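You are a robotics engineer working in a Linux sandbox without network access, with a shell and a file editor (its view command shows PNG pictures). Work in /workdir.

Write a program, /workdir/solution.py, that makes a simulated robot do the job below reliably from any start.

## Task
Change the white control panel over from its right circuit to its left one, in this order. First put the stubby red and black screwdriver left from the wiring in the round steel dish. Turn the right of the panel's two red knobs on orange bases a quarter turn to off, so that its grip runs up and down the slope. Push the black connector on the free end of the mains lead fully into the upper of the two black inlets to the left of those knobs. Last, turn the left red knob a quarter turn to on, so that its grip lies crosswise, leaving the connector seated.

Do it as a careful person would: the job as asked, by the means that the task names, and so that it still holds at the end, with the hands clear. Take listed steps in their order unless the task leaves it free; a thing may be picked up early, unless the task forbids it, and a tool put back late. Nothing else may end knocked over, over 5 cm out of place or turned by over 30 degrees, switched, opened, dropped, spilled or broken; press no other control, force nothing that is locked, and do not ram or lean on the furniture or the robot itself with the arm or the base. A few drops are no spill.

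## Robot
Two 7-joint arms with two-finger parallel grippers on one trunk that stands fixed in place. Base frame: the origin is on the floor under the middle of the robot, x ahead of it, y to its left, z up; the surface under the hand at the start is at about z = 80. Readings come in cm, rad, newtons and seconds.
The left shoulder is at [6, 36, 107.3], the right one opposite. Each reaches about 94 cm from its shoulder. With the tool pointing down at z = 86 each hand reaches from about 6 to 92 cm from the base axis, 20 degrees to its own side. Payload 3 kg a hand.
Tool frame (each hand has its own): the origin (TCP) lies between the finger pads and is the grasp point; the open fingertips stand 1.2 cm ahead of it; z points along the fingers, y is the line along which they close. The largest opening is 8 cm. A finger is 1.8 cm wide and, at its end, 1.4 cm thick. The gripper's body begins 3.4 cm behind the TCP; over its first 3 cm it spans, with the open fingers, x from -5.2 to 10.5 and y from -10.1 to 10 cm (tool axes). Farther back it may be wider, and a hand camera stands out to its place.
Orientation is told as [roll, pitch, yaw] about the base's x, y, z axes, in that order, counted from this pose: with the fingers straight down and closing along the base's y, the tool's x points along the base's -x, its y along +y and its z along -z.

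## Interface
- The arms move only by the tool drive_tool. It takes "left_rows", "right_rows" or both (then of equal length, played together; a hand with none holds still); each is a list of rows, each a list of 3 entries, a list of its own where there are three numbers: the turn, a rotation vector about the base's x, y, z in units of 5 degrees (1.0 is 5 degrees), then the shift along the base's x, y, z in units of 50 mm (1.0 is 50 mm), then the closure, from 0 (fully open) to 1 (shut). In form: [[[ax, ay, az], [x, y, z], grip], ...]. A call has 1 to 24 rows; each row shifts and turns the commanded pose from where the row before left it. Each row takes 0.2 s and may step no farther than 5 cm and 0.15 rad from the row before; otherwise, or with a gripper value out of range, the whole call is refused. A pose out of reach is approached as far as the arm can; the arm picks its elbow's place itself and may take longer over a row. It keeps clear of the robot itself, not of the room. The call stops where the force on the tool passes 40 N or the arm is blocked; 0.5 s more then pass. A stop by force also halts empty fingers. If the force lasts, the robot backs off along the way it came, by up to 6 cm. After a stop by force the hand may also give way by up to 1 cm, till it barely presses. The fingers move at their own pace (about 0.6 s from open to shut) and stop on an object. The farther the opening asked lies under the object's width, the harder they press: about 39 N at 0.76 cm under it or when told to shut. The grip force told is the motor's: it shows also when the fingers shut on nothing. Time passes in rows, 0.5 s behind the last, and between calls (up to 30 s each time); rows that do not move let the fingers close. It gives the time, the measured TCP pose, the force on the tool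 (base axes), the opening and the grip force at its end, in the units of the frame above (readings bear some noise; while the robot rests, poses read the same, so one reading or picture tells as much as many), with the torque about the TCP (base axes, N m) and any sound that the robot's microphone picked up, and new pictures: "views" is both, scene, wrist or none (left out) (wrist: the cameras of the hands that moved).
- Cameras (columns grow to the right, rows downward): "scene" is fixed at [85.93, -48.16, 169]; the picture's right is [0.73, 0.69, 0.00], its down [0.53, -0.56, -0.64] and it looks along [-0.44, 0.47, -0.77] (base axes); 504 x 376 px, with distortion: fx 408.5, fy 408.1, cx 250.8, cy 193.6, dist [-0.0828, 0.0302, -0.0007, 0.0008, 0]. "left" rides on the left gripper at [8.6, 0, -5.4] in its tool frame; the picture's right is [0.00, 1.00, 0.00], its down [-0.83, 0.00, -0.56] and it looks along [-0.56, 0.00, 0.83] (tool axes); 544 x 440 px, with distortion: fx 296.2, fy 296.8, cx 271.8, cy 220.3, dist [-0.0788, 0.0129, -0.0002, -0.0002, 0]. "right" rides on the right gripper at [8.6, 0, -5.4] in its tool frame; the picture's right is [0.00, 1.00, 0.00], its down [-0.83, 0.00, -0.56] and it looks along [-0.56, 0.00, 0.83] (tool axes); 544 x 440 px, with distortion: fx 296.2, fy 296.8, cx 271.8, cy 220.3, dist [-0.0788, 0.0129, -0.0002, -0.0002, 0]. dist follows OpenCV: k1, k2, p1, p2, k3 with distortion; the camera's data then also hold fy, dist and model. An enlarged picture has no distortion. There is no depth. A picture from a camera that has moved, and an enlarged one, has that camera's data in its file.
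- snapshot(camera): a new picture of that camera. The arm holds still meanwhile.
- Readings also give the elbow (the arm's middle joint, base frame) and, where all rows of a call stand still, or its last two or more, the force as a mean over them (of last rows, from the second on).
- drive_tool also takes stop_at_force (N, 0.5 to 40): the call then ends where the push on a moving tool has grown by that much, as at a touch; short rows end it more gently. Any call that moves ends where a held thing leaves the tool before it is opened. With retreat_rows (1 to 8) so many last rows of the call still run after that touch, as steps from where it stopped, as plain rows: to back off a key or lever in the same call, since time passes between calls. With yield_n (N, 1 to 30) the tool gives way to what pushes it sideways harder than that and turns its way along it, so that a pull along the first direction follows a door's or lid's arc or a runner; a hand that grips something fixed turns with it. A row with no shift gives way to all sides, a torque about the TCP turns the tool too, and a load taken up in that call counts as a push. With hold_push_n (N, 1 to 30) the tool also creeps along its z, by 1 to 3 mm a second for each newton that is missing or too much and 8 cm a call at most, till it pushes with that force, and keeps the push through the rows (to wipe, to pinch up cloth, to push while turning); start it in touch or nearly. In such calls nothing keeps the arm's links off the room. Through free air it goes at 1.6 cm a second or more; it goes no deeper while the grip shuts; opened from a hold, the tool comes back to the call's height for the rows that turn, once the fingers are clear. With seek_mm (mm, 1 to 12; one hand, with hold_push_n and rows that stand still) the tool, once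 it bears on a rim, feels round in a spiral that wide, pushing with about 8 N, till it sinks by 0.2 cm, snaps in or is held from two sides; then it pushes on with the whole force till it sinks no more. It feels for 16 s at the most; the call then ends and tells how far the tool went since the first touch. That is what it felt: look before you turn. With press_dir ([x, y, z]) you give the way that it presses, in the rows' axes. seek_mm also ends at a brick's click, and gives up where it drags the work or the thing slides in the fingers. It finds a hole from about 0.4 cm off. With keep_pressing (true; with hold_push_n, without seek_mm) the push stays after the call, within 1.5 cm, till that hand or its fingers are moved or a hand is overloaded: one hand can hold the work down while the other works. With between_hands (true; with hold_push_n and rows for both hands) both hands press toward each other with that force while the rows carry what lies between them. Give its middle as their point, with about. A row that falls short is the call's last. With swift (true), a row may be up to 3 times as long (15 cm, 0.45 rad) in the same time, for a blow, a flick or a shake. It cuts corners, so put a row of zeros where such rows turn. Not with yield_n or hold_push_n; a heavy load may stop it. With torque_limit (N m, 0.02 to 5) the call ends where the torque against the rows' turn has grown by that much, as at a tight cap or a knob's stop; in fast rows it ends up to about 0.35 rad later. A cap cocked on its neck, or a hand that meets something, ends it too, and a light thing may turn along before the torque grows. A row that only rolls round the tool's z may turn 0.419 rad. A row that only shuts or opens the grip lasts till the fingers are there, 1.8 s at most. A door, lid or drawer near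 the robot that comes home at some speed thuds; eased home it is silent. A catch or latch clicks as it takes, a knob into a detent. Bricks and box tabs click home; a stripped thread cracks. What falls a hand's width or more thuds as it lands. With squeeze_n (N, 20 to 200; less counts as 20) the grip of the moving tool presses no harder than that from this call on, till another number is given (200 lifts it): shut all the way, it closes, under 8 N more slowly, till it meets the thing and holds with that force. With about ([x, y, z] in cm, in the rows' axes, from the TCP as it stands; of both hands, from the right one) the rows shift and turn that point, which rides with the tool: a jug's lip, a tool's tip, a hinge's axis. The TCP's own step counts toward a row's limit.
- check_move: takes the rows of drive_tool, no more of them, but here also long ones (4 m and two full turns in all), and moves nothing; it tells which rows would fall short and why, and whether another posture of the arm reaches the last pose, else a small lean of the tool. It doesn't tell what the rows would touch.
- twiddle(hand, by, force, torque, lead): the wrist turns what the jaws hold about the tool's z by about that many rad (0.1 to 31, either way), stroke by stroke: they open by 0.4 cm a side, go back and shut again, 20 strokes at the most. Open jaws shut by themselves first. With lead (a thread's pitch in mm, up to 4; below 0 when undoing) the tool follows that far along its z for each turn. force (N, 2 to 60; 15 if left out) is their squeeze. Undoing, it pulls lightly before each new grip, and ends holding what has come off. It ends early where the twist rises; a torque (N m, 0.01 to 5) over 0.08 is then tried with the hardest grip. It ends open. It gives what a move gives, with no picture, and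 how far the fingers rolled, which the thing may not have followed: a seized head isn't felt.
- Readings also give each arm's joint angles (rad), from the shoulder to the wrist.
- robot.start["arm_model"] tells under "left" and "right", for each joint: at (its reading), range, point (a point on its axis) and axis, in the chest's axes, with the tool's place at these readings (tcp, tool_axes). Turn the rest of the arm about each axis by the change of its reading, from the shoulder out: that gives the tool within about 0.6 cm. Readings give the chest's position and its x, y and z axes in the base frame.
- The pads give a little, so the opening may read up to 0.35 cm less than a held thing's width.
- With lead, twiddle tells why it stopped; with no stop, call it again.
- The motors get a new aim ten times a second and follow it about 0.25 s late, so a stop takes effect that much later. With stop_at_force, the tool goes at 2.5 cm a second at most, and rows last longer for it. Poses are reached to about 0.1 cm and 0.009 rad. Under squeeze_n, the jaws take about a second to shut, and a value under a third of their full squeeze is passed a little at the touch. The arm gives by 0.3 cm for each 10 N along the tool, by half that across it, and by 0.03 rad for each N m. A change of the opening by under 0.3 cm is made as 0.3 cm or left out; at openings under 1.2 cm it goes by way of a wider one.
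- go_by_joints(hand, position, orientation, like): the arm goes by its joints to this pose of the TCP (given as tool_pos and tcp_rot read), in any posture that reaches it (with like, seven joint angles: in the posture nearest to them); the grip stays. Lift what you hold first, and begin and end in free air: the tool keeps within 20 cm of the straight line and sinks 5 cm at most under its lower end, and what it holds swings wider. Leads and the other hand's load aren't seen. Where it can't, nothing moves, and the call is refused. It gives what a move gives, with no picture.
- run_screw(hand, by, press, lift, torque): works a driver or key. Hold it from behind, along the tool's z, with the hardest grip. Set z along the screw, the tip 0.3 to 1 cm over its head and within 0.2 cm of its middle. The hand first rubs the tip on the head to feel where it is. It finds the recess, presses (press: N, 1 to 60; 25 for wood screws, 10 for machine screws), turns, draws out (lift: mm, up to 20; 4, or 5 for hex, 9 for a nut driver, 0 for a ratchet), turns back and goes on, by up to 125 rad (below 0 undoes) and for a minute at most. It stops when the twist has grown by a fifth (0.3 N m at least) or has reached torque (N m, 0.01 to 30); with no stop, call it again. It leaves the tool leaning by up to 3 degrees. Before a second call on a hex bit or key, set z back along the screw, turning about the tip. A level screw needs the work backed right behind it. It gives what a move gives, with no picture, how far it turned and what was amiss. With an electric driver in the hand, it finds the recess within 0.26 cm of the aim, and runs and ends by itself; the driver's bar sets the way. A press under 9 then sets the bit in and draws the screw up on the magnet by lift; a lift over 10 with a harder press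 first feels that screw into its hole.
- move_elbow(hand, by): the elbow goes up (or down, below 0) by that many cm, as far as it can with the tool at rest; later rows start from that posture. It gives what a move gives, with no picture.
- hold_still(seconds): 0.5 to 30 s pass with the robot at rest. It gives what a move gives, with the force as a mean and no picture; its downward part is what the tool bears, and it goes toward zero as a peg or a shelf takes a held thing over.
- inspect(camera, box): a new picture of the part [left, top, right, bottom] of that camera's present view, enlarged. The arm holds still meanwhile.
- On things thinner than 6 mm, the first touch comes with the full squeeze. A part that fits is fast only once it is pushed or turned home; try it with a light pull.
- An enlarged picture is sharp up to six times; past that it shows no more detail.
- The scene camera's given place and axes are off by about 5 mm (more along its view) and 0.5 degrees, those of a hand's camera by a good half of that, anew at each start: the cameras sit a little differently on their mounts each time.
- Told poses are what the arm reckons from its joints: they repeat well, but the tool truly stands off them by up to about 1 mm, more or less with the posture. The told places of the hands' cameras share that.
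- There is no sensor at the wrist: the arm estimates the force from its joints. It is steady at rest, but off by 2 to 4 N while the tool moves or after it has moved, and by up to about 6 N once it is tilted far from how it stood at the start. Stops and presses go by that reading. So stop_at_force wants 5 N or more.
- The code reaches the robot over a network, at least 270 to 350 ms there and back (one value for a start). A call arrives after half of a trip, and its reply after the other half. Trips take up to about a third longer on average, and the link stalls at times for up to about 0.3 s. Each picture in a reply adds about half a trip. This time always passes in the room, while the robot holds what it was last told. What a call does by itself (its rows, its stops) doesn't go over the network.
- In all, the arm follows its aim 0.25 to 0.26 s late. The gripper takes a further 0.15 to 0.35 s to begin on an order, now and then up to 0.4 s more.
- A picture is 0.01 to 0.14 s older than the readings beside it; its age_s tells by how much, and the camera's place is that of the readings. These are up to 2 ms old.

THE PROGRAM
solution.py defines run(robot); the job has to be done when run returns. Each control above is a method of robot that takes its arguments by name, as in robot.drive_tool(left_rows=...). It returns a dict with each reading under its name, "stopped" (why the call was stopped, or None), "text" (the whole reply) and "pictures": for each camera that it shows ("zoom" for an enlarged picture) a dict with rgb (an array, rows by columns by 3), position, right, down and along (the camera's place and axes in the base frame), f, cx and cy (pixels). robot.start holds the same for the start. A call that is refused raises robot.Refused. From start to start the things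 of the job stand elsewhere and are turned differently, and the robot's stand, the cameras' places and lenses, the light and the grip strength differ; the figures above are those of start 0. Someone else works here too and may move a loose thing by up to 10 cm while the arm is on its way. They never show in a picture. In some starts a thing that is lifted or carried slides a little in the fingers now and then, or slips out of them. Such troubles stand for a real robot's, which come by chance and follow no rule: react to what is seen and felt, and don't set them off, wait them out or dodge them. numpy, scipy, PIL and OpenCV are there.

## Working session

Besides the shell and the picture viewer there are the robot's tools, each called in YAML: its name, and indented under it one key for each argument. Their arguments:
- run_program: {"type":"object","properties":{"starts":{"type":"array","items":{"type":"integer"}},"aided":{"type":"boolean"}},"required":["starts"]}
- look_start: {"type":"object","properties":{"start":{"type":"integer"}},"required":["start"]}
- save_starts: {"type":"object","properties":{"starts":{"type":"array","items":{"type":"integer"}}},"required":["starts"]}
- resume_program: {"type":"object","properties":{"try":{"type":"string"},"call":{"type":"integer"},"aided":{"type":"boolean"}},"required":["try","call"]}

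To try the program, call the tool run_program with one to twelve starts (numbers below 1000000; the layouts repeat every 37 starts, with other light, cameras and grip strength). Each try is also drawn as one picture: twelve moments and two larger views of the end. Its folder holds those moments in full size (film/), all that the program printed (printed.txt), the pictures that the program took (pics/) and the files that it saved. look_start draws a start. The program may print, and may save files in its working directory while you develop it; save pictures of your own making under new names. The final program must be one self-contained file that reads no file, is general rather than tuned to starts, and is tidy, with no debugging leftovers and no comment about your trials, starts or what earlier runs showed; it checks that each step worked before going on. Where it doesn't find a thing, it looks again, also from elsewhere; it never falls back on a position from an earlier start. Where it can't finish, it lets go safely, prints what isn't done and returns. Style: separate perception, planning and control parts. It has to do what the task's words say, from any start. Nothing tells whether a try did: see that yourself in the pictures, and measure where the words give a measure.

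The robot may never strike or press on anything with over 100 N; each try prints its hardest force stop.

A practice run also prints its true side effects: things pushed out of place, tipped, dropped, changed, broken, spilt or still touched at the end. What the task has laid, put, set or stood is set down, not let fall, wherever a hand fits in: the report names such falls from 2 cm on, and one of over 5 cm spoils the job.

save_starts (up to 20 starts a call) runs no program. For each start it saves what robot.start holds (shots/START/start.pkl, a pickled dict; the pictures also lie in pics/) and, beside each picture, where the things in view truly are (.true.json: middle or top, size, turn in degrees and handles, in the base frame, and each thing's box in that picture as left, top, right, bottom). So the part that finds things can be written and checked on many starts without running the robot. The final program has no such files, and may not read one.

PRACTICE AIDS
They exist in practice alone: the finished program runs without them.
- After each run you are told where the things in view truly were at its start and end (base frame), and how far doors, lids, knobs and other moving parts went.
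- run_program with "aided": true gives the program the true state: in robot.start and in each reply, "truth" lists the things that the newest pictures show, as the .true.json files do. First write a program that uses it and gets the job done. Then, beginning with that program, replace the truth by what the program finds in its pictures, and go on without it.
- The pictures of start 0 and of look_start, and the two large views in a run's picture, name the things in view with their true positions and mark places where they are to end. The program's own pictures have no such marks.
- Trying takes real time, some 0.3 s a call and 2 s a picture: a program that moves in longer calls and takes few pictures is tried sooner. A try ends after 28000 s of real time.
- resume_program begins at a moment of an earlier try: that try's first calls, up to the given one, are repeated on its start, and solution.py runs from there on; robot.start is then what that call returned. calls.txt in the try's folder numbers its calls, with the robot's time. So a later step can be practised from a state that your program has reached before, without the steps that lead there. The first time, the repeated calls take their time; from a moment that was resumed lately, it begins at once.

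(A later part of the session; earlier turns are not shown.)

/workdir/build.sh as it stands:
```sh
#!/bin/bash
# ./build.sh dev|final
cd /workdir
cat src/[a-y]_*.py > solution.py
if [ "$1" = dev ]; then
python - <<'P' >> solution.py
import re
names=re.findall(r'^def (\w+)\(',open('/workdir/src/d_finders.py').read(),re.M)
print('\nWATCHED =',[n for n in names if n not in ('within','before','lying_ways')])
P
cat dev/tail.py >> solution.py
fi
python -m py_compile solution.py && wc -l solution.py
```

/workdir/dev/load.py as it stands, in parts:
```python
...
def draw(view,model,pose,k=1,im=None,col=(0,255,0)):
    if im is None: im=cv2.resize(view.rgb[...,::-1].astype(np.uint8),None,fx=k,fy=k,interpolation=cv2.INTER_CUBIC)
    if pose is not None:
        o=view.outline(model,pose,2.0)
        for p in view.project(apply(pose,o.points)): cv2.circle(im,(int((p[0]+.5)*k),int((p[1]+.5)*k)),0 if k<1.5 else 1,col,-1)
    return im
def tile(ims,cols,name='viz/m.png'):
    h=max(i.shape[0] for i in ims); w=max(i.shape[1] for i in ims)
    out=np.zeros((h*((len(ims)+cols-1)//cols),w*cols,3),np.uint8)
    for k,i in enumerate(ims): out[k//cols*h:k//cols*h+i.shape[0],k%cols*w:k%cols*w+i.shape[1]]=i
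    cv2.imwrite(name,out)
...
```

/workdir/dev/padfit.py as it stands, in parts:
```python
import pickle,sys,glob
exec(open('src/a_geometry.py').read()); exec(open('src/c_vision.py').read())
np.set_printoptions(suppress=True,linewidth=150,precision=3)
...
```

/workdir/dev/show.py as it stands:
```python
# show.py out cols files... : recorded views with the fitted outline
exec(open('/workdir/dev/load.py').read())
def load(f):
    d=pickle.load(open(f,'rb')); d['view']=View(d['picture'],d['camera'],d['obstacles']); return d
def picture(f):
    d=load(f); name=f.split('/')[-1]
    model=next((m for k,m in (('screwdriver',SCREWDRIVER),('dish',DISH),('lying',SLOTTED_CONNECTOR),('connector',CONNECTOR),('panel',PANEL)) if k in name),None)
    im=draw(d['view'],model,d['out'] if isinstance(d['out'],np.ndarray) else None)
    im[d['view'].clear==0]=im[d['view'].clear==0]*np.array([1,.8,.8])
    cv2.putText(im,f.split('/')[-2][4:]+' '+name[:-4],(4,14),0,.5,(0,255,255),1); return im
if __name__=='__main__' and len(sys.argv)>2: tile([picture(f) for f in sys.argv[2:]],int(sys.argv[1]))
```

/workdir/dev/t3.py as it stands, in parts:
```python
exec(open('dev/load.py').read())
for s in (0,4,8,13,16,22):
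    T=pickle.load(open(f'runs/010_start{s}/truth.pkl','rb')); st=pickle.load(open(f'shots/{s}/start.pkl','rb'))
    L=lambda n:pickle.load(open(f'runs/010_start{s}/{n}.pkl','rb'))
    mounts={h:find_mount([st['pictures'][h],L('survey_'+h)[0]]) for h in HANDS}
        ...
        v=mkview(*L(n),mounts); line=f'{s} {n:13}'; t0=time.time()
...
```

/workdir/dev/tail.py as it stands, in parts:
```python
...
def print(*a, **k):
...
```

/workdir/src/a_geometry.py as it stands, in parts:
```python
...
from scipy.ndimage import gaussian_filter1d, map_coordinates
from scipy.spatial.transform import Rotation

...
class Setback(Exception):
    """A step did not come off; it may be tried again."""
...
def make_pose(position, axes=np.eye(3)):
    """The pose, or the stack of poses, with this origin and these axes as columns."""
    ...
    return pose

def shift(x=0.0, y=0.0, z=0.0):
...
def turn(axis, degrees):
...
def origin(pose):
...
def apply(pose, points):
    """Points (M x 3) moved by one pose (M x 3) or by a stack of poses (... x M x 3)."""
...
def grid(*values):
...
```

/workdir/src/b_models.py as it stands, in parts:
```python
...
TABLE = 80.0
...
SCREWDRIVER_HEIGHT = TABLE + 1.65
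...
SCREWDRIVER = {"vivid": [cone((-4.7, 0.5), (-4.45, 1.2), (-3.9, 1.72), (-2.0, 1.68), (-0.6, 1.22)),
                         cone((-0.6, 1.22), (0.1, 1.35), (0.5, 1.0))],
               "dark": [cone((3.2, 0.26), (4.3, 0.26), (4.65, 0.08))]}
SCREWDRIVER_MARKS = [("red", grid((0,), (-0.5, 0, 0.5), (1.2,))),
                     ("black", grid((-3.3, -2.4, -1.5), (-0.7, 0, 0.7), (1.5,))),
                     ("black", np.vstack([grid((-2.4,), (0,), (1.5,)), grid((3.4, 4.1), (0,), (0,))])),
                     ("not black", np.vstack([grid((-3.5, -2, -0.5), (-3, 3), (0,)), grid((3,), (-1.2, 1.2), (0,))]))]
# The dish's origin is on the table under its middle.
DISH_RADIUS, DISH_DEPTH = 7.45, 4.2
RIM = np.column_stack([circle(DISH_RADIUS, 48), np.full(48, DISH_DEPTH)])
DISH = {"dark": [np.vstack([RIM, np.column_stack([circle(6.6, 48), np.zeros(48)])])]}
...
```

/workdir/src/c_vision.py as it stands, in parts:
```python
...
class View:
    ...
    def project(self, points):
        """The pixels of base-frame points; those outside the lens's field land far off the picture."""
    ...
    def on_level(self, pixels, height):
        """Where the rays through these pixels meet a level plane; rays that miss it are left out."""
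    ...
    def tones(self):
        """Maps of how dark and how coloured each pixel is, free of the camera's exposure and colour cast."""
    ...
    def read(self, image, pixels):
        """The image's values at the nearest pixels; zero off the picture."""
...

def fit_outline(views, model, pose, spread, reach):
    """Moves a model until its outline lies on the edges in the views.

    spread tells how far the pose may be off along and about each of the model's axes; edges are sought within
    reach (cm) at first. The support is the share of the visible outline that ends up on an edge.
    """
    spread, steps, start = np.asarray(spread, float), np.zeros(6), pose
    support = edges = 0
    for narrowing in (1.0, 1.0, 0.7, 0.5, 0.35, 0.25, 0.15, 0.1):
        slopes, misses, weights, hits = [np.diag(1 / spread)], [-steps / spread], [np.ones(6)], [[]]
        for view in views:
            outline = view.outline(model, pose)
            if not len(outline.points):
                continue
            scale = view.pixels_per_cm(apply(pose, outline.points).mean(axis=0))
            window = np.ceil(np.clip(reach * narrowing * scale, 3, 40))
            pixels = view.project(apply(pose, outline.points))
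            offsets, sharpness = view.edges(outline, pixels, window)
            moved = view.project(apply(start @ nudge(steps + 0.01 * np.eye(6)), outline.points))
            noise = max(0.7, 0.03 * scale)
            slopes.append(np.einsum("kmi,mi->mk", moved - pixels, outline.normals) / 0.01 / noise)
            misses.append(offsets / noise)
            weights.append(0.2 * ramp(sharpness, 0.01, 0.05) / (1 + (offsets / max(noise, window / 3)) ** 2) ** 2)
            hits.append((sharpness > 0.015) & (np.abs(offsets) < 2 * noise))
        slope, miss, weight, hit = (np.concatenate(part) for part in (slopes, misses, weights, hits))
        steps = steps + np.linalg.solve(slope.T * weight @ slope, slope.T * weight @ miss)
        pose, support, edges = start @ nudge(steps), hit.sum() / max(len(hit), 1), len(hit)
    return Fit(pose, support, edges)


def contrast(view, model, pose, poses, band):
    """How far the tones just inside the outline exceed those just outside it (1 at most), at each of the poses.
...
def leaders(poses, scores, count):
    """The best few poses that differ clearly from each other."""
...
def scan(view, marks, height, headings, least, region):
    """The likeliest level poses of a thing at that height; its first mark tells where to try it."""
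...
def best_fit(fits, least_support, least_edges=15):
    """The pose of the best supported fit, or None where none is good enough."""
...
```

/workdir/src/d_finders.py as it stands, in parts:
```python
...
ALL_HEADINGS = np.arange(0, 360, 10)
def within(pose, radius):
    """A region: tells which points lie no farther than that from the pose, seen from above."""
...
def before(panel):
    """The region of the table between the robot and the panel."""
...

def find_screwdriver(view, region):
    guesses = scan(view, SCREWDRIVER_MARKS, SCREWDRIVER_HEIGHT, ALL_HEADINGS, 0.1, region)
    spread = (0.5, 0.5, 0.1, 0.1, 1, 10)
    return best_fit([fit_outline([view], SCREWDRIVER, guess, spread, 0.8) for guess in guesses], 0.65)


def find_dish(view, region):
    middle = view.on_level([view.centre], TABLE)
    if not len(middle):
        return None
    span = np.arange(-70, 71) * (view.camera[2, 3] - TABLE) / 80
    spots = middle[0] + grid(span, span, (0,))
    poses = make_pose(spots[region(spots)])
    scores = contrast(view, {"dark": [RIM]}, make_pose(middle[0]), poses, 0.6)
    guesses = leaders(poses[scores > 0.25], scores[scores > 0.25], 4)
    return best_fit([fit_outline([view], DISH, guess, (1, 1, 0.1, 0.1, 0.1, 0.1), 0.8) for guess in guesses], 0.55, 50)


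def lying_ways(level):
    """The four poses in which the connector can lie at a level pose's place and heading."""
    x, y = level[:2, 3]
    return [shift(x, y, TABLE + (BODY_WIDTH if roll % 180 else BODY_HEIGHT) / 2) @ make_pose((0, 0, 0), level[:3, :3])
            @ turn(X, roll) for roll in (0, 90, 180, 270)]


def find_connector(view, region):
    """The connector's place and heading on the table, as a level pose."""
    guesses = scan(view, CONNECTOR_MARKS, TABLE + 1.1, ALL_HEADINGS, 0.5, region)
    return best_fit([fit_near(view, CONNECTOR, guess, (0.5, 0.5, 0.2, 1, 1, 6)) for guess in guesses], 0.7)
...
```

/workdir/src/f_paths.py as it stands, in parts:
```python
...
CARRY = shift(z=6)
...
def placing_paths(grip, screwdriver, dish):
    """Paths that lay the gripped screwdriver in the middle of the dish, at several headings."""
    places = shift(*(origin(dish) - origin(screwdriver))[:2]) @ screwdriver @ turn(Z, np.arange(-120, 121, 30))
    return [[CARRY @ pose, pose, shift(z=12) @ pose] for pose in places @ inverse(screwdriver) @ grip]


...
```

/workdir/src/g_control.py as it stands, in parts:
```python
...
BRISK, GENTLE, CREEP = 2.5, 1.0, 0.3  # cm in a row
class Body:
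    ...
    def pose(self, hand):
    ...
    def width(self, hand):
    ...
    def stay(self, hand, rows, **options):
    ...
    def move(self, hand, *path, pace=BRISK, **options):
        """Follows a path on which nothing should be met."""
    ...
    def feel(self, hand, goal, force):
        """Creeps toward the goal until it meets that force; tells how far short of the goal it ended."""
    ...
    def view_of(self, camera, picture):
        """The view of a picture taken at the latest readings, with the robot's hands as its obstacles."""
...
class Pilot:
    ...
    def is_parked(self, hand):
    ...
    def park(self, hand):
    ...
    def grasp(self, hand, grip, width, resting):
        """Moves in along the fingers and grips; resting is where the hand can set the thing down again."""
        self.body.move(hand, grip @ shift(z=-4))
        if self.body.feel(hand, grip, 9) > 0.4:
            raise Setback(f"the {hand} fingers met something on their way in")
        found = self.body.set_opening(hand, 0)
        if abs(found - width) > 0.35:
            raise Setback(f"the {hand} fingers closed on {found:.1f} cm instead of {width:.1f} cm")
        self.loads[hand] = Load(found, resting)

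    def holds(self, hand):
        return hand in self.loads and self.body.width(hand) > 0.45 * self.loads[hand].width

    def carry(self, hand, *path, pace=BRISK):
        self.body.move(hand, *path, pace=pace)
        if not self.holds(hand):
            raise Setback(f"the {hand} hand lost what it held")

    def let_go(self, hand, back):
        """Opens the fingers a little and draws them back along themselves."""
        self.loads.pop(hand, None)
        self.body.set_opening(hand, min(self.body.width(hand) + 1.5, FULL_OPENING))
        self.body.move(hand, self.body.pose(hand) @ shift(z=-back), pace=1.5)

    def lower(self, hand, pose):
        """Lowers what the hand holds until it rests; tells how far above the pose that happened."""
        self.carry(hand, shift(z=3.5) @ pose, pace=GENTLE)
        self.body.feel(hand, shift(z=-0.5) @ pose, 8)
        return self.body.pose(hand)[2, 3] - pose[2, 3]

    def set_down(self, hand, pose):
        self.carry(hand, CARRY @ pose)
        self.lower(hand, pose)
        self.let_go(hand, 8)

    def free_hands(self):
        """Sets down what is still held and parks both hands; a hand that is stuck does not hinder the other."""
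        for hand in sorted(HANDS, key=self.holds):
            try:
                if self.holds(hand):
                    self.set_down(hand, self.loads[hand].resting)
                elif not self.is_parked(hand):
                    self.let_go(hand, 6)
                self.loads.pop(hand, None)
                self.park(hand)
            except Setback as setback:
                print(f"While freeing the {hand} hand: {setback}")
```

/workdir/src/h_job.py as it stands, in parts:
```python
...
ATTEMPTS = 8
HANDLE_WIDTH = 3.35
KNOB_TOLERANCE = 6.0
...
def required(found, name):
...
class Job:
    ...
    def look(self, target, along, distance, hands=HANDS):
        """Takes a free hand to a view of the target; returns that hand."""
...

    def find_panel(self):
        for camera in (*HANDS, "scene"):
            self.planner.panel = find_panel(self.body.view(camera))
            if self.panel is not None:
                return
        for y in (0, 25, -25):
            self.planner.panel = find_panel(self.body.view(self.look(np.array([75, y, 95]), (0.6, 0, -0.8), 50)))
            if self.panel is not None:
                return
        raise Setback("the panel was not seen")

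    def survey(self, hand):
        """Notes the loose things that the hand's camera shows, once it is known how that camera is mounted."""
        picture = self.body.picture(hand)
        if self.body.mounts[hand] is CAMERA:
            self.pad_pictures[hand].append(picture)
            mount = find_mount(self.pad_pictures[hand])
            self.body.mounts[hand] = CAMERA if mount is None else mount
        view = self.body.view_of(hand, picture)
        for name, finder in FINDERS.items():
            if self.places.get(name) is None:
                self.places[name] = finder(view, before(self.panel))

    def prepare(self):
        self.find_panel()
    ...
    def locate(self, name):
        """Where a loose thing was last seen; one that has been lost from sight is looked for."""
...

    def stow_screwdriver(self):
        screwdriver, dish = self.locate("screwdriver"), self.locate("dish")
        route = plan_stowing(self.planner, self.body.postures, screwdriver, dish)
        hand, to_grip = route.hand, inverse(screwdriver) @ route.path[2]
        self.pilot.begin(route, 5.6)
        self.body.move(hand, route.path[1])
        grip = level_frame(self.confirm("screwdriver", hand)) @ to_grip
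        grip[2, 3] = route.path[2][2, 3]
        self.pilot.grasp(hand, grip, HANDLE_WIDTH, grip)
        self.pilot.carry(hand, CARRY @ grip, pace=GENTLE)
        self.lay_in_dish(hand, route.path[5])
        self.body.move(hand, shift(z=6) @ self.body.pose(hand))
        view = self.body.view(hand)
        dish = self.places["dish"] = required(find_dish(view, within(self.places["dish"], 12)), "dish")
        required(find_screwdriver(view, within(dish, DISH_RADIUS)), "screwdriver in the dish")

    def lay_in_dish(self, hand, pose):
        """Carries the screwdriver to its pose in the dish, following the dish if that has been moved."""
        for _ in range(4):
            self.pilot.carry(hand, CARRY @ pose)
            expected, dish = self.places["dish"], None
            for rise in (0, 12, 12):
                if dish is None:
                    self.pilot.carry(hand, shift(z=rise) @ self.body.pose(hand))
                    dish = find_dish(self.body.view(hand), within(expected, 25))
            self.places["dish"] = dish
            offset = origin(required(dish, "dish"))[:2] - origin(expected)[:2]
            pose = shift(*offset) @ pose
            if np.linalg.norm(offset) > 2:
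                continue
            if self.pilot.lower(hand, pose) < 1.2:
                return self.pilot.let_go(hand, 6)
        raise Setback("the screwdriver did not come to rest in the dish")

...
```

View /workdir/viz/m.png

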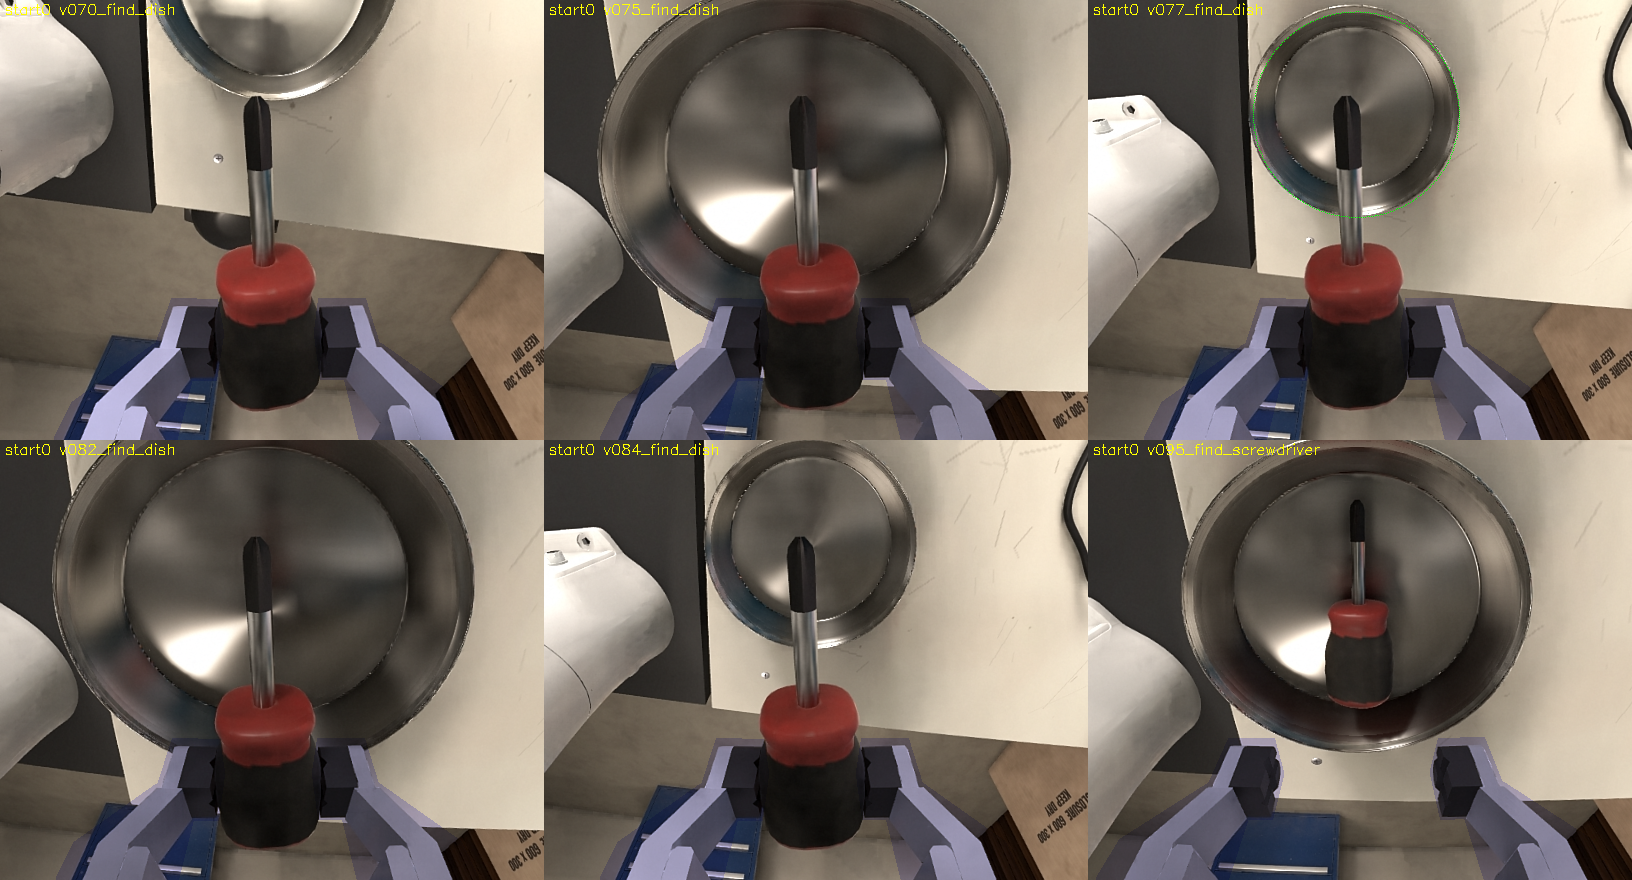

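```bash
cd /workdir && python - <<'E'
def sub(f,*pairs):
    s=open(f).read()
    for a,b in zip(pairs[::2],pairs[1::2]):
        assert a in s,(f,a); s=s.replace(a,b)
    open(f,'w').write(s)
open('dev/sub.py','w').write('''def sub(f,*pairs):
    s=open('/workdir/src/'+f).read()
    for a,b in zip(pairs[::2],pairs[1::2]):
        assert a in s,(f,a); s=s.replace(a,b)
    open('/workdir/src/'+f,'w').write(s)
def swap(f,a,b,new):
    s=open('/workdir/src/'+f).read(); i=s.index(a); j=s.index(b,i) if b else len(s)
    open('/workdir/src/'+f,'w').write(s[:i]+new+s[j:])
''')
exec(open('dev/sub.py').read())
sub('b_models.py','DISH_RADIUS, DISH_DEPTH = 7.45, 4.2','DISH_RADIUS, DISH_DEPTH, DISH_FLOOR = 7.42, 4.2, 1.35')
sub('c_vision.py','def fit_outline(views, model, pose, spread, reach):','def fit_outline(views, model, pose, spread, reach, slack=0.03):',
'''    reach (cm) at first. The support is the share of the visible outline that ends up on an edge.''',
'''    reach (cm) at first. slack (cm) is how well the model matches the thing. The support is the share of the
    visible outline that ends up on an edge.''',
'noise = max(0.7, 0.03 * scale)','noise = max(0.7, slack * scale)',
'''            window = np.ceil(np.clip(reach * narrowing * scale, 3, 40))''','''            window = np.ceil(np.clip(max(reach * narrowing, 3 * slack) * scale, 3, 40))''')
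swap('d_finders.py','def find_screwdriver','def lying_ways','''def find_screwdriver(view, region):
    guesses = scan(view, SCREWDRIVER_MARKS, SCREWDRIVER_HEIGHT, ALL_HEADINGS, 0.1, region)
    spread = (0.5, 0.5, 0.1, 0.1, 1, 10)
    return best_fit([fit_outline([view], SCREWDRIVER, guess, spread, 0.8, 0.06) for guess in guesses], 0.65)


def find_dish(view, region):
    middle = view.on_level([view.centre], TABLE)
    if not len(middle):
        return None
    span = np.arange(-1, 1, 0.5 / (view.camera[2, 3] - TABLE)) * (view.camera[2, 3] - TABLE + DISH_RADIUS)
    spots = middle[0] + grid(span, span, (0,))
    poses = make_pose(spots[region(spots)])
    scores = contrast(view, {"dark": [RIM]}, make_pose(middle[0]), poses, 0.7)
    guesses = leaders(poses[scores > 0.15], scores[scores > 0.15], 4)
    spread = (1, 1, 0.05, 0.1, 0.1, 0.1)
    return best_fit([fit_outline([view], DISH, guess, spread, 0.9, 0.12) for guess in guesses], 0.6, 50)


def screwdriver_is_in(view, dish):
    """Whether the screwdriver's red parts show inside the dish's rim."""
    steps = np.arange(-DISH_RADIUS, DISH_RADIUS, 0.1)
    points = grid(steps, steps, (DISH_DEPTH,))
    points = points[np.hypot(points[:, 0], points[:, 1]) < DISH_RADIUS - 0.3]
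    return 0.01 * (view.read(view.tones["red"], view.project(apply(dish, points))) > 0.8).sum() > 0.7


''')
sub('f_paths.py','''    places = shift(*(origin(dish) - origin(screwdriver))[:2]) @ screwdriver @ turn(Z, np.arange(-120, 121, 30))
''','''    way = origin(dish @ shift(z=DISH_FLOOR + SCREWDRIVER_HEIGHT - TABLE)) - origin(screwdriver)
    places = shift(*way) @ screwdriver @ turn(Z, np.arange(-120, 121, 30))
''')
swap('g_control.py','    def holds(','    def let_go','''    def holds(self, hand):
        """Whether the hand still has its load; the fingers get time to shut in case it is gone."""
        if hand in self.loads:
            self.body.stay(hand, 3)
            if self.body.width(hand) < 0.45 * self.loads[hand].width:
                del self.loads[hand]
        return hand in self.loads

''')
swap('g_control.py','    def lower(',None,'''    def lower(self, hand, pose):
        """Lowers what the hand holds until it rests; tells how far above the pose that happened."""
        self.body.move(hand, shift(z=3.5) @ pose, pace=GENTLE)
        self.body.feel(hand, shift(z=-0.5) @ pose, 8)
        return self.body.pose(hand)[2, 3] - pose[2, 3]

    def set_down(self, hand, pose):
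        here, above = self.body.pose(hand), CARRY @ pose
        self.body.move(hand, shift(z=max(above[2, 3] + 1.5 - here[2, 3], 0)) @ here, above)
        self.lower(hand, pose)
        self.let_go(hand, 8)

    def free_hand(self, hand):
        if self.holds(hand):
            self.set_down(hand, self.loads[hand].resting)
        elif not self.is_parked(hand):
            self.let_go(hand, 6)
        self.park(hand)

    def free_hands(self):
        """Sets down what is still held and parks both hands, an empty one first."""
        for hand in sorted(HANDS, key=self.holds):
            for _ in range(3):
                try:
                    self.free_hand(hand)
                    break
                except Setback as setback:
                    print(f"Setback while freeing the {hand} hand: {setback}")
''')
s=open('src/h_job.py').read().replace('self.pilot.carry(','self.body.move('); open('src/h_job.py','w').write(s)
swap('h_job.py','    def find_panel(','    def survey(','''    def find_panel(self):
        for camera, picture in self.body.robot.start["pictures"].items():
            if self.panel is None:
                self.planner.panel = find_panel(self.body.view_of(camera, picture))
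        for y in (0, 25, -25):
            if self.panel is None:
                self.planner.panel = find_panel(self.body.view(self.look(np.array([75, y, 95]), (0.6, 0, -0.8), 50)))
        required(self.panel, "panel")

''')
sub('h_job.py','''                self.places[name] = finder(view, before(self.panel))
''','''                self.places[name] = finder(view, before(self.panel))
        return view
''','''    def stow_screwdriver(self):
''','''    def dish_is_filled(self):
        hand = self.look(origin(self.locate("dish")), -Z, 38)
        del self.places["dish"]
        return screwdriver_is_in(self.survey(hand), required(self.places["dish"], "dish"))

    def stow_screwdriver(self):
        if self.places.get("screwdriver") is None and self.dish_is_filled():
            return
''','''        self.body.move(hand, shift(z=6) @ self.body.pose(hand))
        view = self.body.view(hand)
        dish = self.places["dish"] = required(find_dish(view, within(self.places["dish"], 12)), "dish")
        required(find_screwdriver(view, within(dish, DISH_RADIUS)), "screwdriver in the dish")
''','''        if not self.dish_is_filled():
            raise Setback("the screwdriver is not in the dish")
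''','return self.pilot.let_go(hand, 6)','return self.pilot.let_go(hand, 14)','HANDLE_WIDTH = 3.35','HANDLE_WIDTH = 3.45')
E
cat > dev/t9.py <<'E'
__name__='x'; exec(open('dev/show.py').read())
for f in sorted(glob.glob('runs/013*/v*find_dish*'))+sorted(glob.glob('runs/013*/v*find_screw*'))[-12:]:
    d=load(f); t=np.array(d['truth']['steel parts dish'][1]['centre']); t0=time.time(); P=find_dish(d['view'],within(make_pose(t),25))
    print(f[-28:],LOG[-1],None if P is None else (origin(P)-t,screwdriver_is_in(d['view'],P)),'%.1f'%(time.time()-t0))
E
python dev/t9.py; python dev/t3.py | cut -c1-200
```

```text
13_start0/v005_find_dish.pkl [0.2, 0.11] None 0.5
13_start0/v007_find_dish.pkl [0.87, 0.24] (array([-0.02,  0.01, -2.09]), np.False_) 0.6
13_start0/v019_find_dish.pkl [0.85, 0.11] (array([-0.02,  0.04, -2.06]), np.True_) 0.6
13_start0/v024_find_dish.pkl [0.26, 0.1] None 0.5
13_start0/v029_find_dish.pkl [0.86, 0.13] (array([-0.03,  0.03, -2.06]), np.True_) 0.4
13_start0/v034_find_dish.pkl [0.86, 0.12] (array([-0.03,  0.04, -2.05]), np.True_) 0.4
13_start0/v068_find_dish.pkl [0.2, 0.12] None 0.3
13_start0/v070_find_dish.pkl [0.91, 0.21] (array([ 0.12,  0.38, -2.1 ]), np.False_) 0.3
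13_start0/v072_find_dish.pkl [0.91, 0.28] (array([ 0.05,  0.44, -2.1 ]), np.False_) 0.3
13_start0/v075_find_dish.pkl [0.8, 0.17] (array([ 0.15, -0.35, -2.11]), np.True_) 0.5
13_start0/v077_find_dish.pkl [0.84, 0.27] (array([ 0.15, -0.27, -2.12]), np.False_) 0.4
13_start0/v082_find_dish.pkl [0.17, 0.12] None 0.4
13_start0/v084_find_dish.pkl [0.83, 0.36] (array([-0.09,  0.01, -2.07]), np.False_) 0.4
t0/v095_find_screwdriver.pkl [0.9, 0.33] (array([ 0.09, -0.17, -2.12]), np.True_) 0.4
t0/v104_find_screwdriver.pkl [0.33, 0.3] None 0.3
t0/v108_find_screwdriver.pkl [0.9, 0.33] (array([ 0.22, -0.32, -2.14]), np.True_) 0.4
t0/v114_find_screwdriver.pkl [0.32, 0.25] None 0.3
t0/v116_find_screwdriver.pkl [0.69, 0.15] (array([-0.07, -0.08, -2.11]), np.True_) 0.4
t0/v121_find_screwdriver.pkl [0.92, 0.33] (array([ 0.19, -0.3 , -2.14]), np.True_) 0.4
t0/v127_find_screwdriver.pkl [0.32, 0.29] None 0.3
t0/v129_find_screwdriver.pkl [0.68, 0.2] (array([-0.02, -0.08, -2.11]), np.True_) 0.4
t0/v134_find_screwdriver.pkl [0.88, 0.37] (array([-0.09,  0.  , -2.06]), np.True_) 0.4
t0/v140_find_screwdriver.pkl [0.25, 0.22] None 0.3
t0/v142_find_screwdriver.pkl [0.51, 0.2] None 0.3
t0/v147_find_screwdriver.pkl [0.86, 0.33] (array([-0.06, -0.02, -2.06]), np.True_) 0.4
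0 survey_left   | sd [-0.11 -0.1 ] -3 | con [-0.28 -0.18] -0 2.5s [[0.83, 0.6], [0.19, 0.14], [1.0, 1.0], []]
0 survey_right  | sd [ 0.07 -0.02] -2 | dish [ 0.03 -0.  ]  1.9s [[0.91, 0.68], [0.86, 0.21], [0.52, 0.47], []]
0 survey_scene  | sd [0.19 0.3 ] -4 | con [ 17.74 -41.27] 7 | panel [0.31 0.12 0.1 ] 0.1 [-0.02 90.54] 3.0s [[1.0, 0.71], [0.42, 0.24], [0.81, 0.77], [0.93, 0.36]]
0 sd            | sd [-0.02  0.01] 1 2.3s [[0.93, 0.93], [0.41, 0.41], [0.41, 0.37], []]
0 dish          | sd [ 0.02 -0.11] -1 | dish [ 0.02 -0.02]  2.2s [[0.9, 0.5], [0.88, 0.25], [0.38, 0.38], []]
0 panel0        | panel [ 0.02 -0.07 -0.06] 0.4 [-1.31 91.02] 0.5s [[], [], [], [0.95, 0.21]]
0 panel1        | panel [ 0.03 -0.07 -0.07] 0.4 [-0.28 91.6 ] 0.7s [[], [0.42, 0.24], [], [0.9, 0.18]]
4 survey_left   | sd [ 0.02 -0.06] 0 | con [-0.03 -0.13] 0 4.5s [[1.0, 0.74], [0.14, 0.07], [1.0, 1.0], []]
4 survey_right  | sd [ 0.03 -0.02] -1 | dish [0.12 0.01]  2.4s [[0.89, 0.74], [0.76, 0.23], [0.55, 0.52], []]
4 survey_scene  | con [ 0.44 -0.65] -1 | panel [ 0.3  -0.79  0.1 ] -0.1 [-0.56 91.86] 2.5s [[0.65, 0.47], [0.56, 0.43], [1.0, 0.76], [0.95, 0.24]]
4 sd            | sd [ 0.01 -0.03] -2 2.2s [[0.96, 0.52], [0.18, 0.15], [0.39, 0.36], []]
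4 dish          | dish [0.05 0.1 ]  1.9s [[], [0.89, 0.23], [0.45, 0.43], []]
4 panel0        | panel [ 0.14 -0.03  0.05] 0.4 [-0.4  90.84] 1.6s [[], [0.56, 0.23], [0.57, 0.33], [0.92, 0.92]]
4 panel1        | panel [ 0.08 -0.09 -0.03] 0.4 [ 0.04 91.11] 0.5s [[], [0.58], [], [0.95]]
8 survey_left   | sd [-0.04 -0.04] -3 | con [ 0.11 -0.19] -0 7.5s [[0.91, 0.52], [0.32, 0.2], [1.0, 0.68], []]
8 survey_right  | sd [-0.01 -0.08] 2 | dish [ 0.02 -0.04]  2.1s [[0.97, 0.72], [0.83, 0.23], [0.44, 0.39], []]
8 survey_scene  | con [ 5.17 30.89] -109 | panel [ 0.5  -0.75 -0.07] 0.2 [-0.64 89.41] 3.6s [[0.55, 0.55], [0.45, 0.41], [0.88, 0.83], [0.9]]
8 sd            | sd [-0.02  0.03] -2 6.0s [[0.87, 0.48], [0.42, 0.19], [0.41, 0.34], []]
8 dish          | dish [-0.02 -0.06]  2.8s [[0.52, 0.43], [0.89, 0.2], [0.44, 0.44], []]
8 panel0        | panel [ 0.07 -0.02 -0.04] 0.3 [-1.11 90.13] 0.6s [[], [], [], [0.89, 0.19]]
8 panel1        | panel [-0.01  0.06 -0.05] 0.4 [ 0.23 90.61] 0.5s [[], [0.41, 0.23], [], [0.89]]
13 survey_left   | sd [ 0.03 -0.24] 2 | con [-0.09 -0.3 ] -0 6.7s [[1.0, 0.64], [0.73, 0.29], [1.0, 1.0], []]
13 survey_right  | sd [ 0.14 -0.48] -2 | dish [ 0.07 -0.18]  1.8s [[0.91, 0.49], [0.73, 0.17], [0.58, 0.45], []]
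13 survey_scene  | sd [ 0.96 -1.01] 6 | con [ 0.76 -0.99] 0 | panel [ 1.4  -1.75 -0.06] 0.6 [ 0.45 92.41] 2.4s [[1.0, 0.56], [0.65, 0.55], [1.0, 1.0], [0.9, 0.87]]
13 sd            | sd [-0.01 -0.13] -2 3.6s [[0.98, 0.98], [0.16, 0.15], [0.37, 0.22], []]
13 dish          | sd [ 0.14 -0.38] -2 | dish [ 0.01 -0.11]  2.4s [[0.75, 0.44], [0.84, 0.23], [0.47, 0.4], []]
13 panel0        | panel [ 0.08 -0.24 -0.07] 0.1 [-1.17 90.79] 0.4s [[], [], [], [0.84, 0.21]]
13 panel1        | panel [0.01 0.   0.  ] 0.2 [-0.24 91.49] 0.4s [[], [0.11], [], [0.87]]
16 survey_left   | sd [ 0.08 -0.1 ] -1 | con [ 0.1  -0.19] -0 2.8s [[1.0, 0.97], [0.46, 0.27], [1.0, 1.0], []]
16 survey_right  | sd [ 0.23 -0.28] -1 | dish [ 0.26 -0.16]  2.3s [[0.94, 0.91], [0.7, 0.23], [0.52, 0.48], []]
16 survey_scene  | sd [-0.4  -0.53] 5 | con [-11.87 -25.19] -1 2.2s [[0.84, 0.78], [0.43, 0.42], [0.82, 0.75], []]
16 sd            | sd [ 0.11 -0.07] -2 | dish [ 0.29 -0.33]  2.6s [[0.95, 0.56], [0.69, 0.39], [0.67, 0.47], []]
16 dish          | sd [ 0.26 -0.47] -1 | dish [ 0.37 -0.09]  2.3s [[0.69, 0.37], [0.69, 0.27], [0.57, 0.43], []]
16 panel0        | panel [ 0.23 -0.26  0.1 ] 0.0 [-0.8  90.69] 0.7s [[], [0.45], [], [0.91, 0.27]]
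16 panel1        | panel [ 0.24 -0.35  0.05] 0.0 [-0.49 91.06] 0.7s [[], [0.67, 0.5], [], [0.94, 0.26]]
22 survey_left   | sd [-0.07 -0.16] 0 | dish [-0.11 -0.38]  | con [-0.05 -0.24] -0 2.7s [[0.94, 0.66], [0.65, 0.5], [0.97, 0.6], []]
22 survey_right  | sd [-0.15 -0.29] 3 | dish [ 0.26 -0.15]  2.8s [[0.77, 0.52], [0.62, 0.21], [0.42, 0.37], []]
22 survey_scene  | sd [-0.21 -0.1 ] -2 | con [-0.1  -0.23] -1 1.6s [[0.89, 0.56], [0.48, 0.32], [1.0, 1.0], []]
22 sd            | sd [ 0.   -0.01] 1 | con [-0.01 -0.04] 1 2.3s [[0.91, 0.91], [0.22, 0.19], [0.97, 0.48], []]
22 dish          | dish [ 0.04 -0.02]  2.8s [[0.33, 0.31], [0.87, 0.31], [0.43, 0.41], []]
22 panel0        | panel [ 0.11 -0.11 -0.02] 0.5 [-1.07 91.63] 0.6s [[], [0.18], [], [0.92, 0.18]]
22 panel1        | panel [ 0.04 -0.01 -0.09] 0.4 [-0.1  90.82] 0.4s [[], [0.26], [], [0.89]]
```

```bash
cd /workdir && cat > dev/t10.py <<'E'
__name__='x'; exec(open('dev/show.py').read())
ims=[]
for f in ['runs/013_start0/v024_find_dish.pkl','runs/013_start0/v082_find_dish.pkl','runs/013_start0/v142_find_screwdriver.pkl']:
    d=load(f); view=d['view']; t=np.array(d['truth']['steel parts dish'][1]['centre'])
    middle = view.on_level([view.centre], TABLE)
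    span = np.arange(-1, 1, 0.5 / (view.camera[2, 3] - TABLE)) * (view.camera[2, 3] - TABLE + DISH_RADIUS)
    spots = middle[0] + grid(span, span, (0,)); poses=make_pose(spots)
    scores = contrast(view, {"dark": [RIM]}, make_pose(middle[0]), poses, 0.7)
    g=leaders(poses[scores > 0.15], scores[scores > 0.15], 4)
    print(scores.max(),[origin(x)-t for x in g])
    for x in g[:2]:
        fit=fit_outline([view], DISH, x, (1, 1, 0.05, 0.1, 0.1, 0.1), 0.9, 0.12); print(fit.support,origin(fit.pose)-t)
    ims.append(draw(view,DISH,g[0]))
tile(ims,3)
E
python dev/t10.py
```

```text
0.4210524491860833 [array([  9.97, -13.87,  -2.1 ]), array([ 11.53, -12.31,  -2.1 ]), array([ 14.64, -18.53,  -2.1 ]), array([ 1.42, -7.65, -2.1 ])]
0.08620689655172414 [  9.89 -13.96  -2.1 ]
0.05309734513274336 [ 11.65 -12.49  -2.1 ]
0.4676903144462959 [array([ 2.39, -7.13, -2.1 ]), array([ 1.61, -1.7 , -2.1 ]), array([ 14.8 , -17.22,  -2.1 ]), array([ 2.39, -4.03, -2.1 ])]
0.125 [ 2.53 -7.45 -2.1 ]
0.16942148760330578 [ 1.47 -1.67 -2.1 ]
0.6828479766845703 [array([ 0.44, -0.81, -2.1 ]), array([  1.61, -21.87,  -2.1 ]), array([  3.37, -24.79,  -2.1 ]), array([-14.18, -16.02,  -2.1 ])]
0.5057471264367817 [ 0.31 -0.24 -2.1 ]
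0.10588235294117647 [  1.84 -22.01  -2.1 ]
```

```bash
cd /workdir && python - <<'E'
exec(open('dev/sub.py').read())
swap('d_finders.py','def find_dish','def screwdriver_is_in','''def find_dish(view, region):
    """The dish, from a ring of edges in the picture as it would look from straight above."""
    cell, span = 0.25, np.arange(-200, 200)
    spots = origin(view.camera) * (1, 1, 0) + grid(span * cell, span * cell, (TABLE + DISH_DEPTH,))
    pixels = view.project(spots).reshape(len(span), len(span), 2)
    along_x, along_y = np.gradient(cv2.GaussianBlur(view.read(view.tones["dark"], pixels), (0, 0), 1.0))
    slopes = (along_x + 1j * along_y) * cv2.erode(view.read(view.clear, pixels), np.ones((7, 7), np.uint8))
    around = cell * (span[165:236, None] + 1j * span[165:236])
    ring = np.exp(-0.5 * ((np.abs(around) - DISH_RADIUS) / 0.2) ** 2 - 2j * np.angle(around))
    scores = fftconvolve(slopes ** 2 / (np.abs(slopes) ** 2 + 0.03 ** 2), ring / np.abs(ring).sum(), "same").real.ravel()
    likely = (scores > 0.15) & region(spots)
    guesses = leaders(make_pose(spots[likely] - (0, 0, DISH_DEPTH)), scores[likely], 3)
    spread = (0.5, 0.5, 0.05, 0.1, 0.1, 0.1)
    return best_fit([fit_outline([view], DISH, guess, spread, 0.5, 0.12) for guess in guesses], 0.6, 50)


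''')
sub('a_geometry.py','from scipy.spatial','from scipy.signal import fftconvolve\nfrom scipy.spatial')
E
python dev/t9.py; python dev/t3.py | cut -c1-200 | grep -v panel[01] | sed 's/| sd[^|]*//; s/| con[^|]*|/|/' | cut -c1-130
```

```text
13_start0/v005_find_dish.pkl [0.12, 0.08] None 0.8
13_start0/v007_find_dish.pkl [0.85, 0.22] (array([-0.01,  0.  , -2.09]), np.False_) 0.4
13_start0/v019_find_dish.pkl [0.72, 0.3] (array([ 0.17, -0.35, -2.11]), np.True_) 0.5
13_start0/v024_find_dish.pkl [0.87, 0.35] (array([-0.02,  0.04, -2.05]), np.True_) 0.5
13_start0/v029_find_dish.pkl [0.86, 0.37] (array([-0.03,  0.03, -2.06]), np.True_) 0.5
13_start0/v034_find_dish.pkl [0.86, 0.33] (array([-0.03,  0.04, -2.05]), np.True_) 0.5
13_start0/v068_find_dish.pkl [0.72, 0.11] (array([-0.04, -0.14, -2.09]), np.False_) 0.4
13_start0/v070_find_dish.pkl [0.71, 0.18] (array([-0.08, -0.06, -2.09]), np.False_) 0.4
13_start0/v072_find_dish.pkl [0.63, 0.16] (array([-0.15,  0.05, -2.1 ]), np.False_) 0.5
13_start0/v075_find_dish.pkl [0.81, 0.34] (array([-0.08, -0.01, -2.06]), np.True_) 0.5
13_start0/v077_find_dish.pkl [0.87, 0.27] (array([-0.06,  0.  , -2.07]), np.False_) 0.4
13_start0/v082_find_dish.pkl [0.81, 0.28] (array([-0.06,  0.01, -2.06]), np.True_) 0.5
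13_start0/v084_find_dish.pkl [0.8, 0.27] (array([ 0.11, -0.28, -2.11]), np.False_) 0.5
t0/v095_find_screwdriver.pkl [0.9, 0.48] (array([ 0.16, -0.32, -2.13]), np.True_) 0.5
t0/v104_find_screwdriver.pkl [0.28, 0.12] None 0.4
t0/v108_find_screwdriver.pkl [0.86, 0.43] (array([-0.06, -0.03, -2.06]), np.True_) 0.5
t0/v114_find_screwdriver.pkl [0.67, 0.19] (array([ 0.17,  0.43, -2.1 ]), np.True_) 0.4
t0/v116_find_screwdriver.pkl [0.69, 0.28] (array([-0.07, -0.08, -2.11]), np.True_) 0.4
t0/v121_find_screwdriver.pkl [0.89, 0.51] (array([ 0.16, -0.32, -2.14]), np.True_) 0.5
t0/v127_find_screwdriver.pkl [0.59, 0.28] None 0.4
t0/v129_find_screwdriver.pkl [0.68, 0.28] (array([-0.05, -0.06, -2.11]), np.True_) 0.4
t0/v134_find_screwdriver.pkl [0.88, 0.46] (array([-0.09,  0.  , -2.06]), np.True_) 0.5
t0/v140_find_screwdriver.pkl [0.3, 0.11] None 0.4
t0/v142_find_screwdriver.pkl [0.74, 0.32] (array([-0.06, -0.02, -2.11]), np.True_) 0.4
t0/v147_find_screwdriver.pkl [0.86, 0.39] (array([-0.06, -0.02, -2.06]), np.True_) 0.5
0 survey_left   | con [-0.28 -0.18] -0 1.9s [[0.83, 0.6], [0.31, 0.28], [1.0, 1.0], []]
0 survey_right  | dish [ 0.03 -0.01]  2.0s [[0.91, 0.68], [0.86, 0.28], [0.52, 0.47], []]
0 survey_scene  | panel [0.31 0.12 0.1 ] 0.1 [-0.02 90.54] 2.4s [[1.0, 0.71], [0.24, 0.18], [0.81, 0.77], [0.93, 0.36]]
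0 sd            
0 dish          | dish [ 0.02 -0.02]  2.2s [[0.9, 0.5], [0.88, 0.18], [0.38, 0.38], []]
4 survey_left   | con [-0.03 -0.13] 0 1.4s [[1.0, 0.74], [0.31, 0.2], [1.0, 1.0], []]
4 survey_right  | dish [0.12 0.  ]  1.7s [[0.89, 0.74], [0.77, 0.35], [0.55, 0.52], []]
4 survey_scene  | panel [ 0.3  -0.79  0.1 ] -0.1 [-0.56 91.86] 2.2s [[0.65, 0.47], [0.28, 0.22], [1.0, 0.76], [0.95, 0.24]]
4 sd            
4 dish          | dish [0.05 0.09]  1.5s [[], [0.89, 0.22], [0.45, 0.43], []]
8 survey_left   | con [ 0.11 -0.19] -0 1.5s [[0.91, 0.52], [0.32, 0.22], [1.0, 0.68], []]
8 survey_right  | dish [ 0.02 -0.04]  1.5s [[0.97, 0.72], [0.83, 0.37], [0.44, 0.39], []]
8 survey_scene  | panel [ 0.5  -0.75 -0.07] 0.2 [-0.64 89.41] 2.4s [[0.55, 0.55], [0.25, 0.22], [0.88, 0.83], [0.9]]
8 sd            
8 dish          | dish [-0.02 -0.06]  1.7s [[0.52, 0.43], [0.89, 0.23], [0.44, 0.44], []]
13 survey_left   | con [-0.09 -0.3 ] -0 2.0s [[1.0, 0.64], [0.73, 0.42], [1.0, 1.0], []]
13 survey_right  | dish [ 0.08 -0.18]  2.1s [[0.91, 0.49], [0.73, 0.26], [0.58, 0.45], []]
13 survey_scene  | panel [ 1.4  -1.75 -0.06] 0.6 [ 0.45 92.41] 2.0s [[1.0, 0.56], [0.22, 0.13], [1.0, 1.0], [0.9, 0.87]]
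13 sd            
13 dish          | dish [ 0.02 -0.12]  2.0s [[0.75, 0.44], [0.84, 0.29], [0.47, 0.4], []]
16 survey_left   | con [ 0.1  -0.19] -0 2.2s [[1.0, 0.97], [0.44, 0.34], [1.0, 1.0], []]
16 survey_right  | dish [ 0.26 -0.16]  1.9s [[0.94, 0.91], [0.71, 0.24], [0.52, 0.48], []]
16 survey_scene  | dish [-0.64 -0.4 ]  | con [-11.87 -25.19] -1 2.4s [[0.84, 0.78], [0.6, 0.27], [0.82, 0.75], []]
16 sd            | dish [ 0.17 -0.06]  1.8s [[0.95, 0.56], [0.69, 0.18], [0.67, 0.47], []]
16 dish          | dish [ 0.37 -0.09]  2.8s [[0.69, 0.37], [0.69, 0.25], [0.57, 0.43], []]
22 survey_left   | dish [-0.11 -0.38]  | con [-0.05 -0.24] -0 1.6s [[0.94, 0.66], [0.65, 0.35], [0.97, 0.6], []]
22 survey_right  | dish [0.01 0.01]  1.7s [[0.77, 0.52], [0.7, 0.27], [0.42, 0.37], []]
22 survey_scene  | con [-0.1  -0.23] -1 1.5s [[0.89, 0.56], [0.0], [1.0, 1.0], []]
22 sd            | con [-0.01 -0.04] 1 1.7s [[0.91, 0.91], [0.23, 0.05], [0.97, 0.48], []]
22 dish          | dish [ 0.04 -0.03]  2.8s [[0.33, 0.31], [0.87, 0.22], [0.43, 0.41], []]
```

```bash
cd /workdir && python - <<'E'
exec(open('dev/sub.py').read())
sub('d_finders.py','for guess in guesses], 0.6, 50)','for guess in guesses], 0.55, 50)')
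E
./build.sh dev
```

```text
1358 solution.py
```

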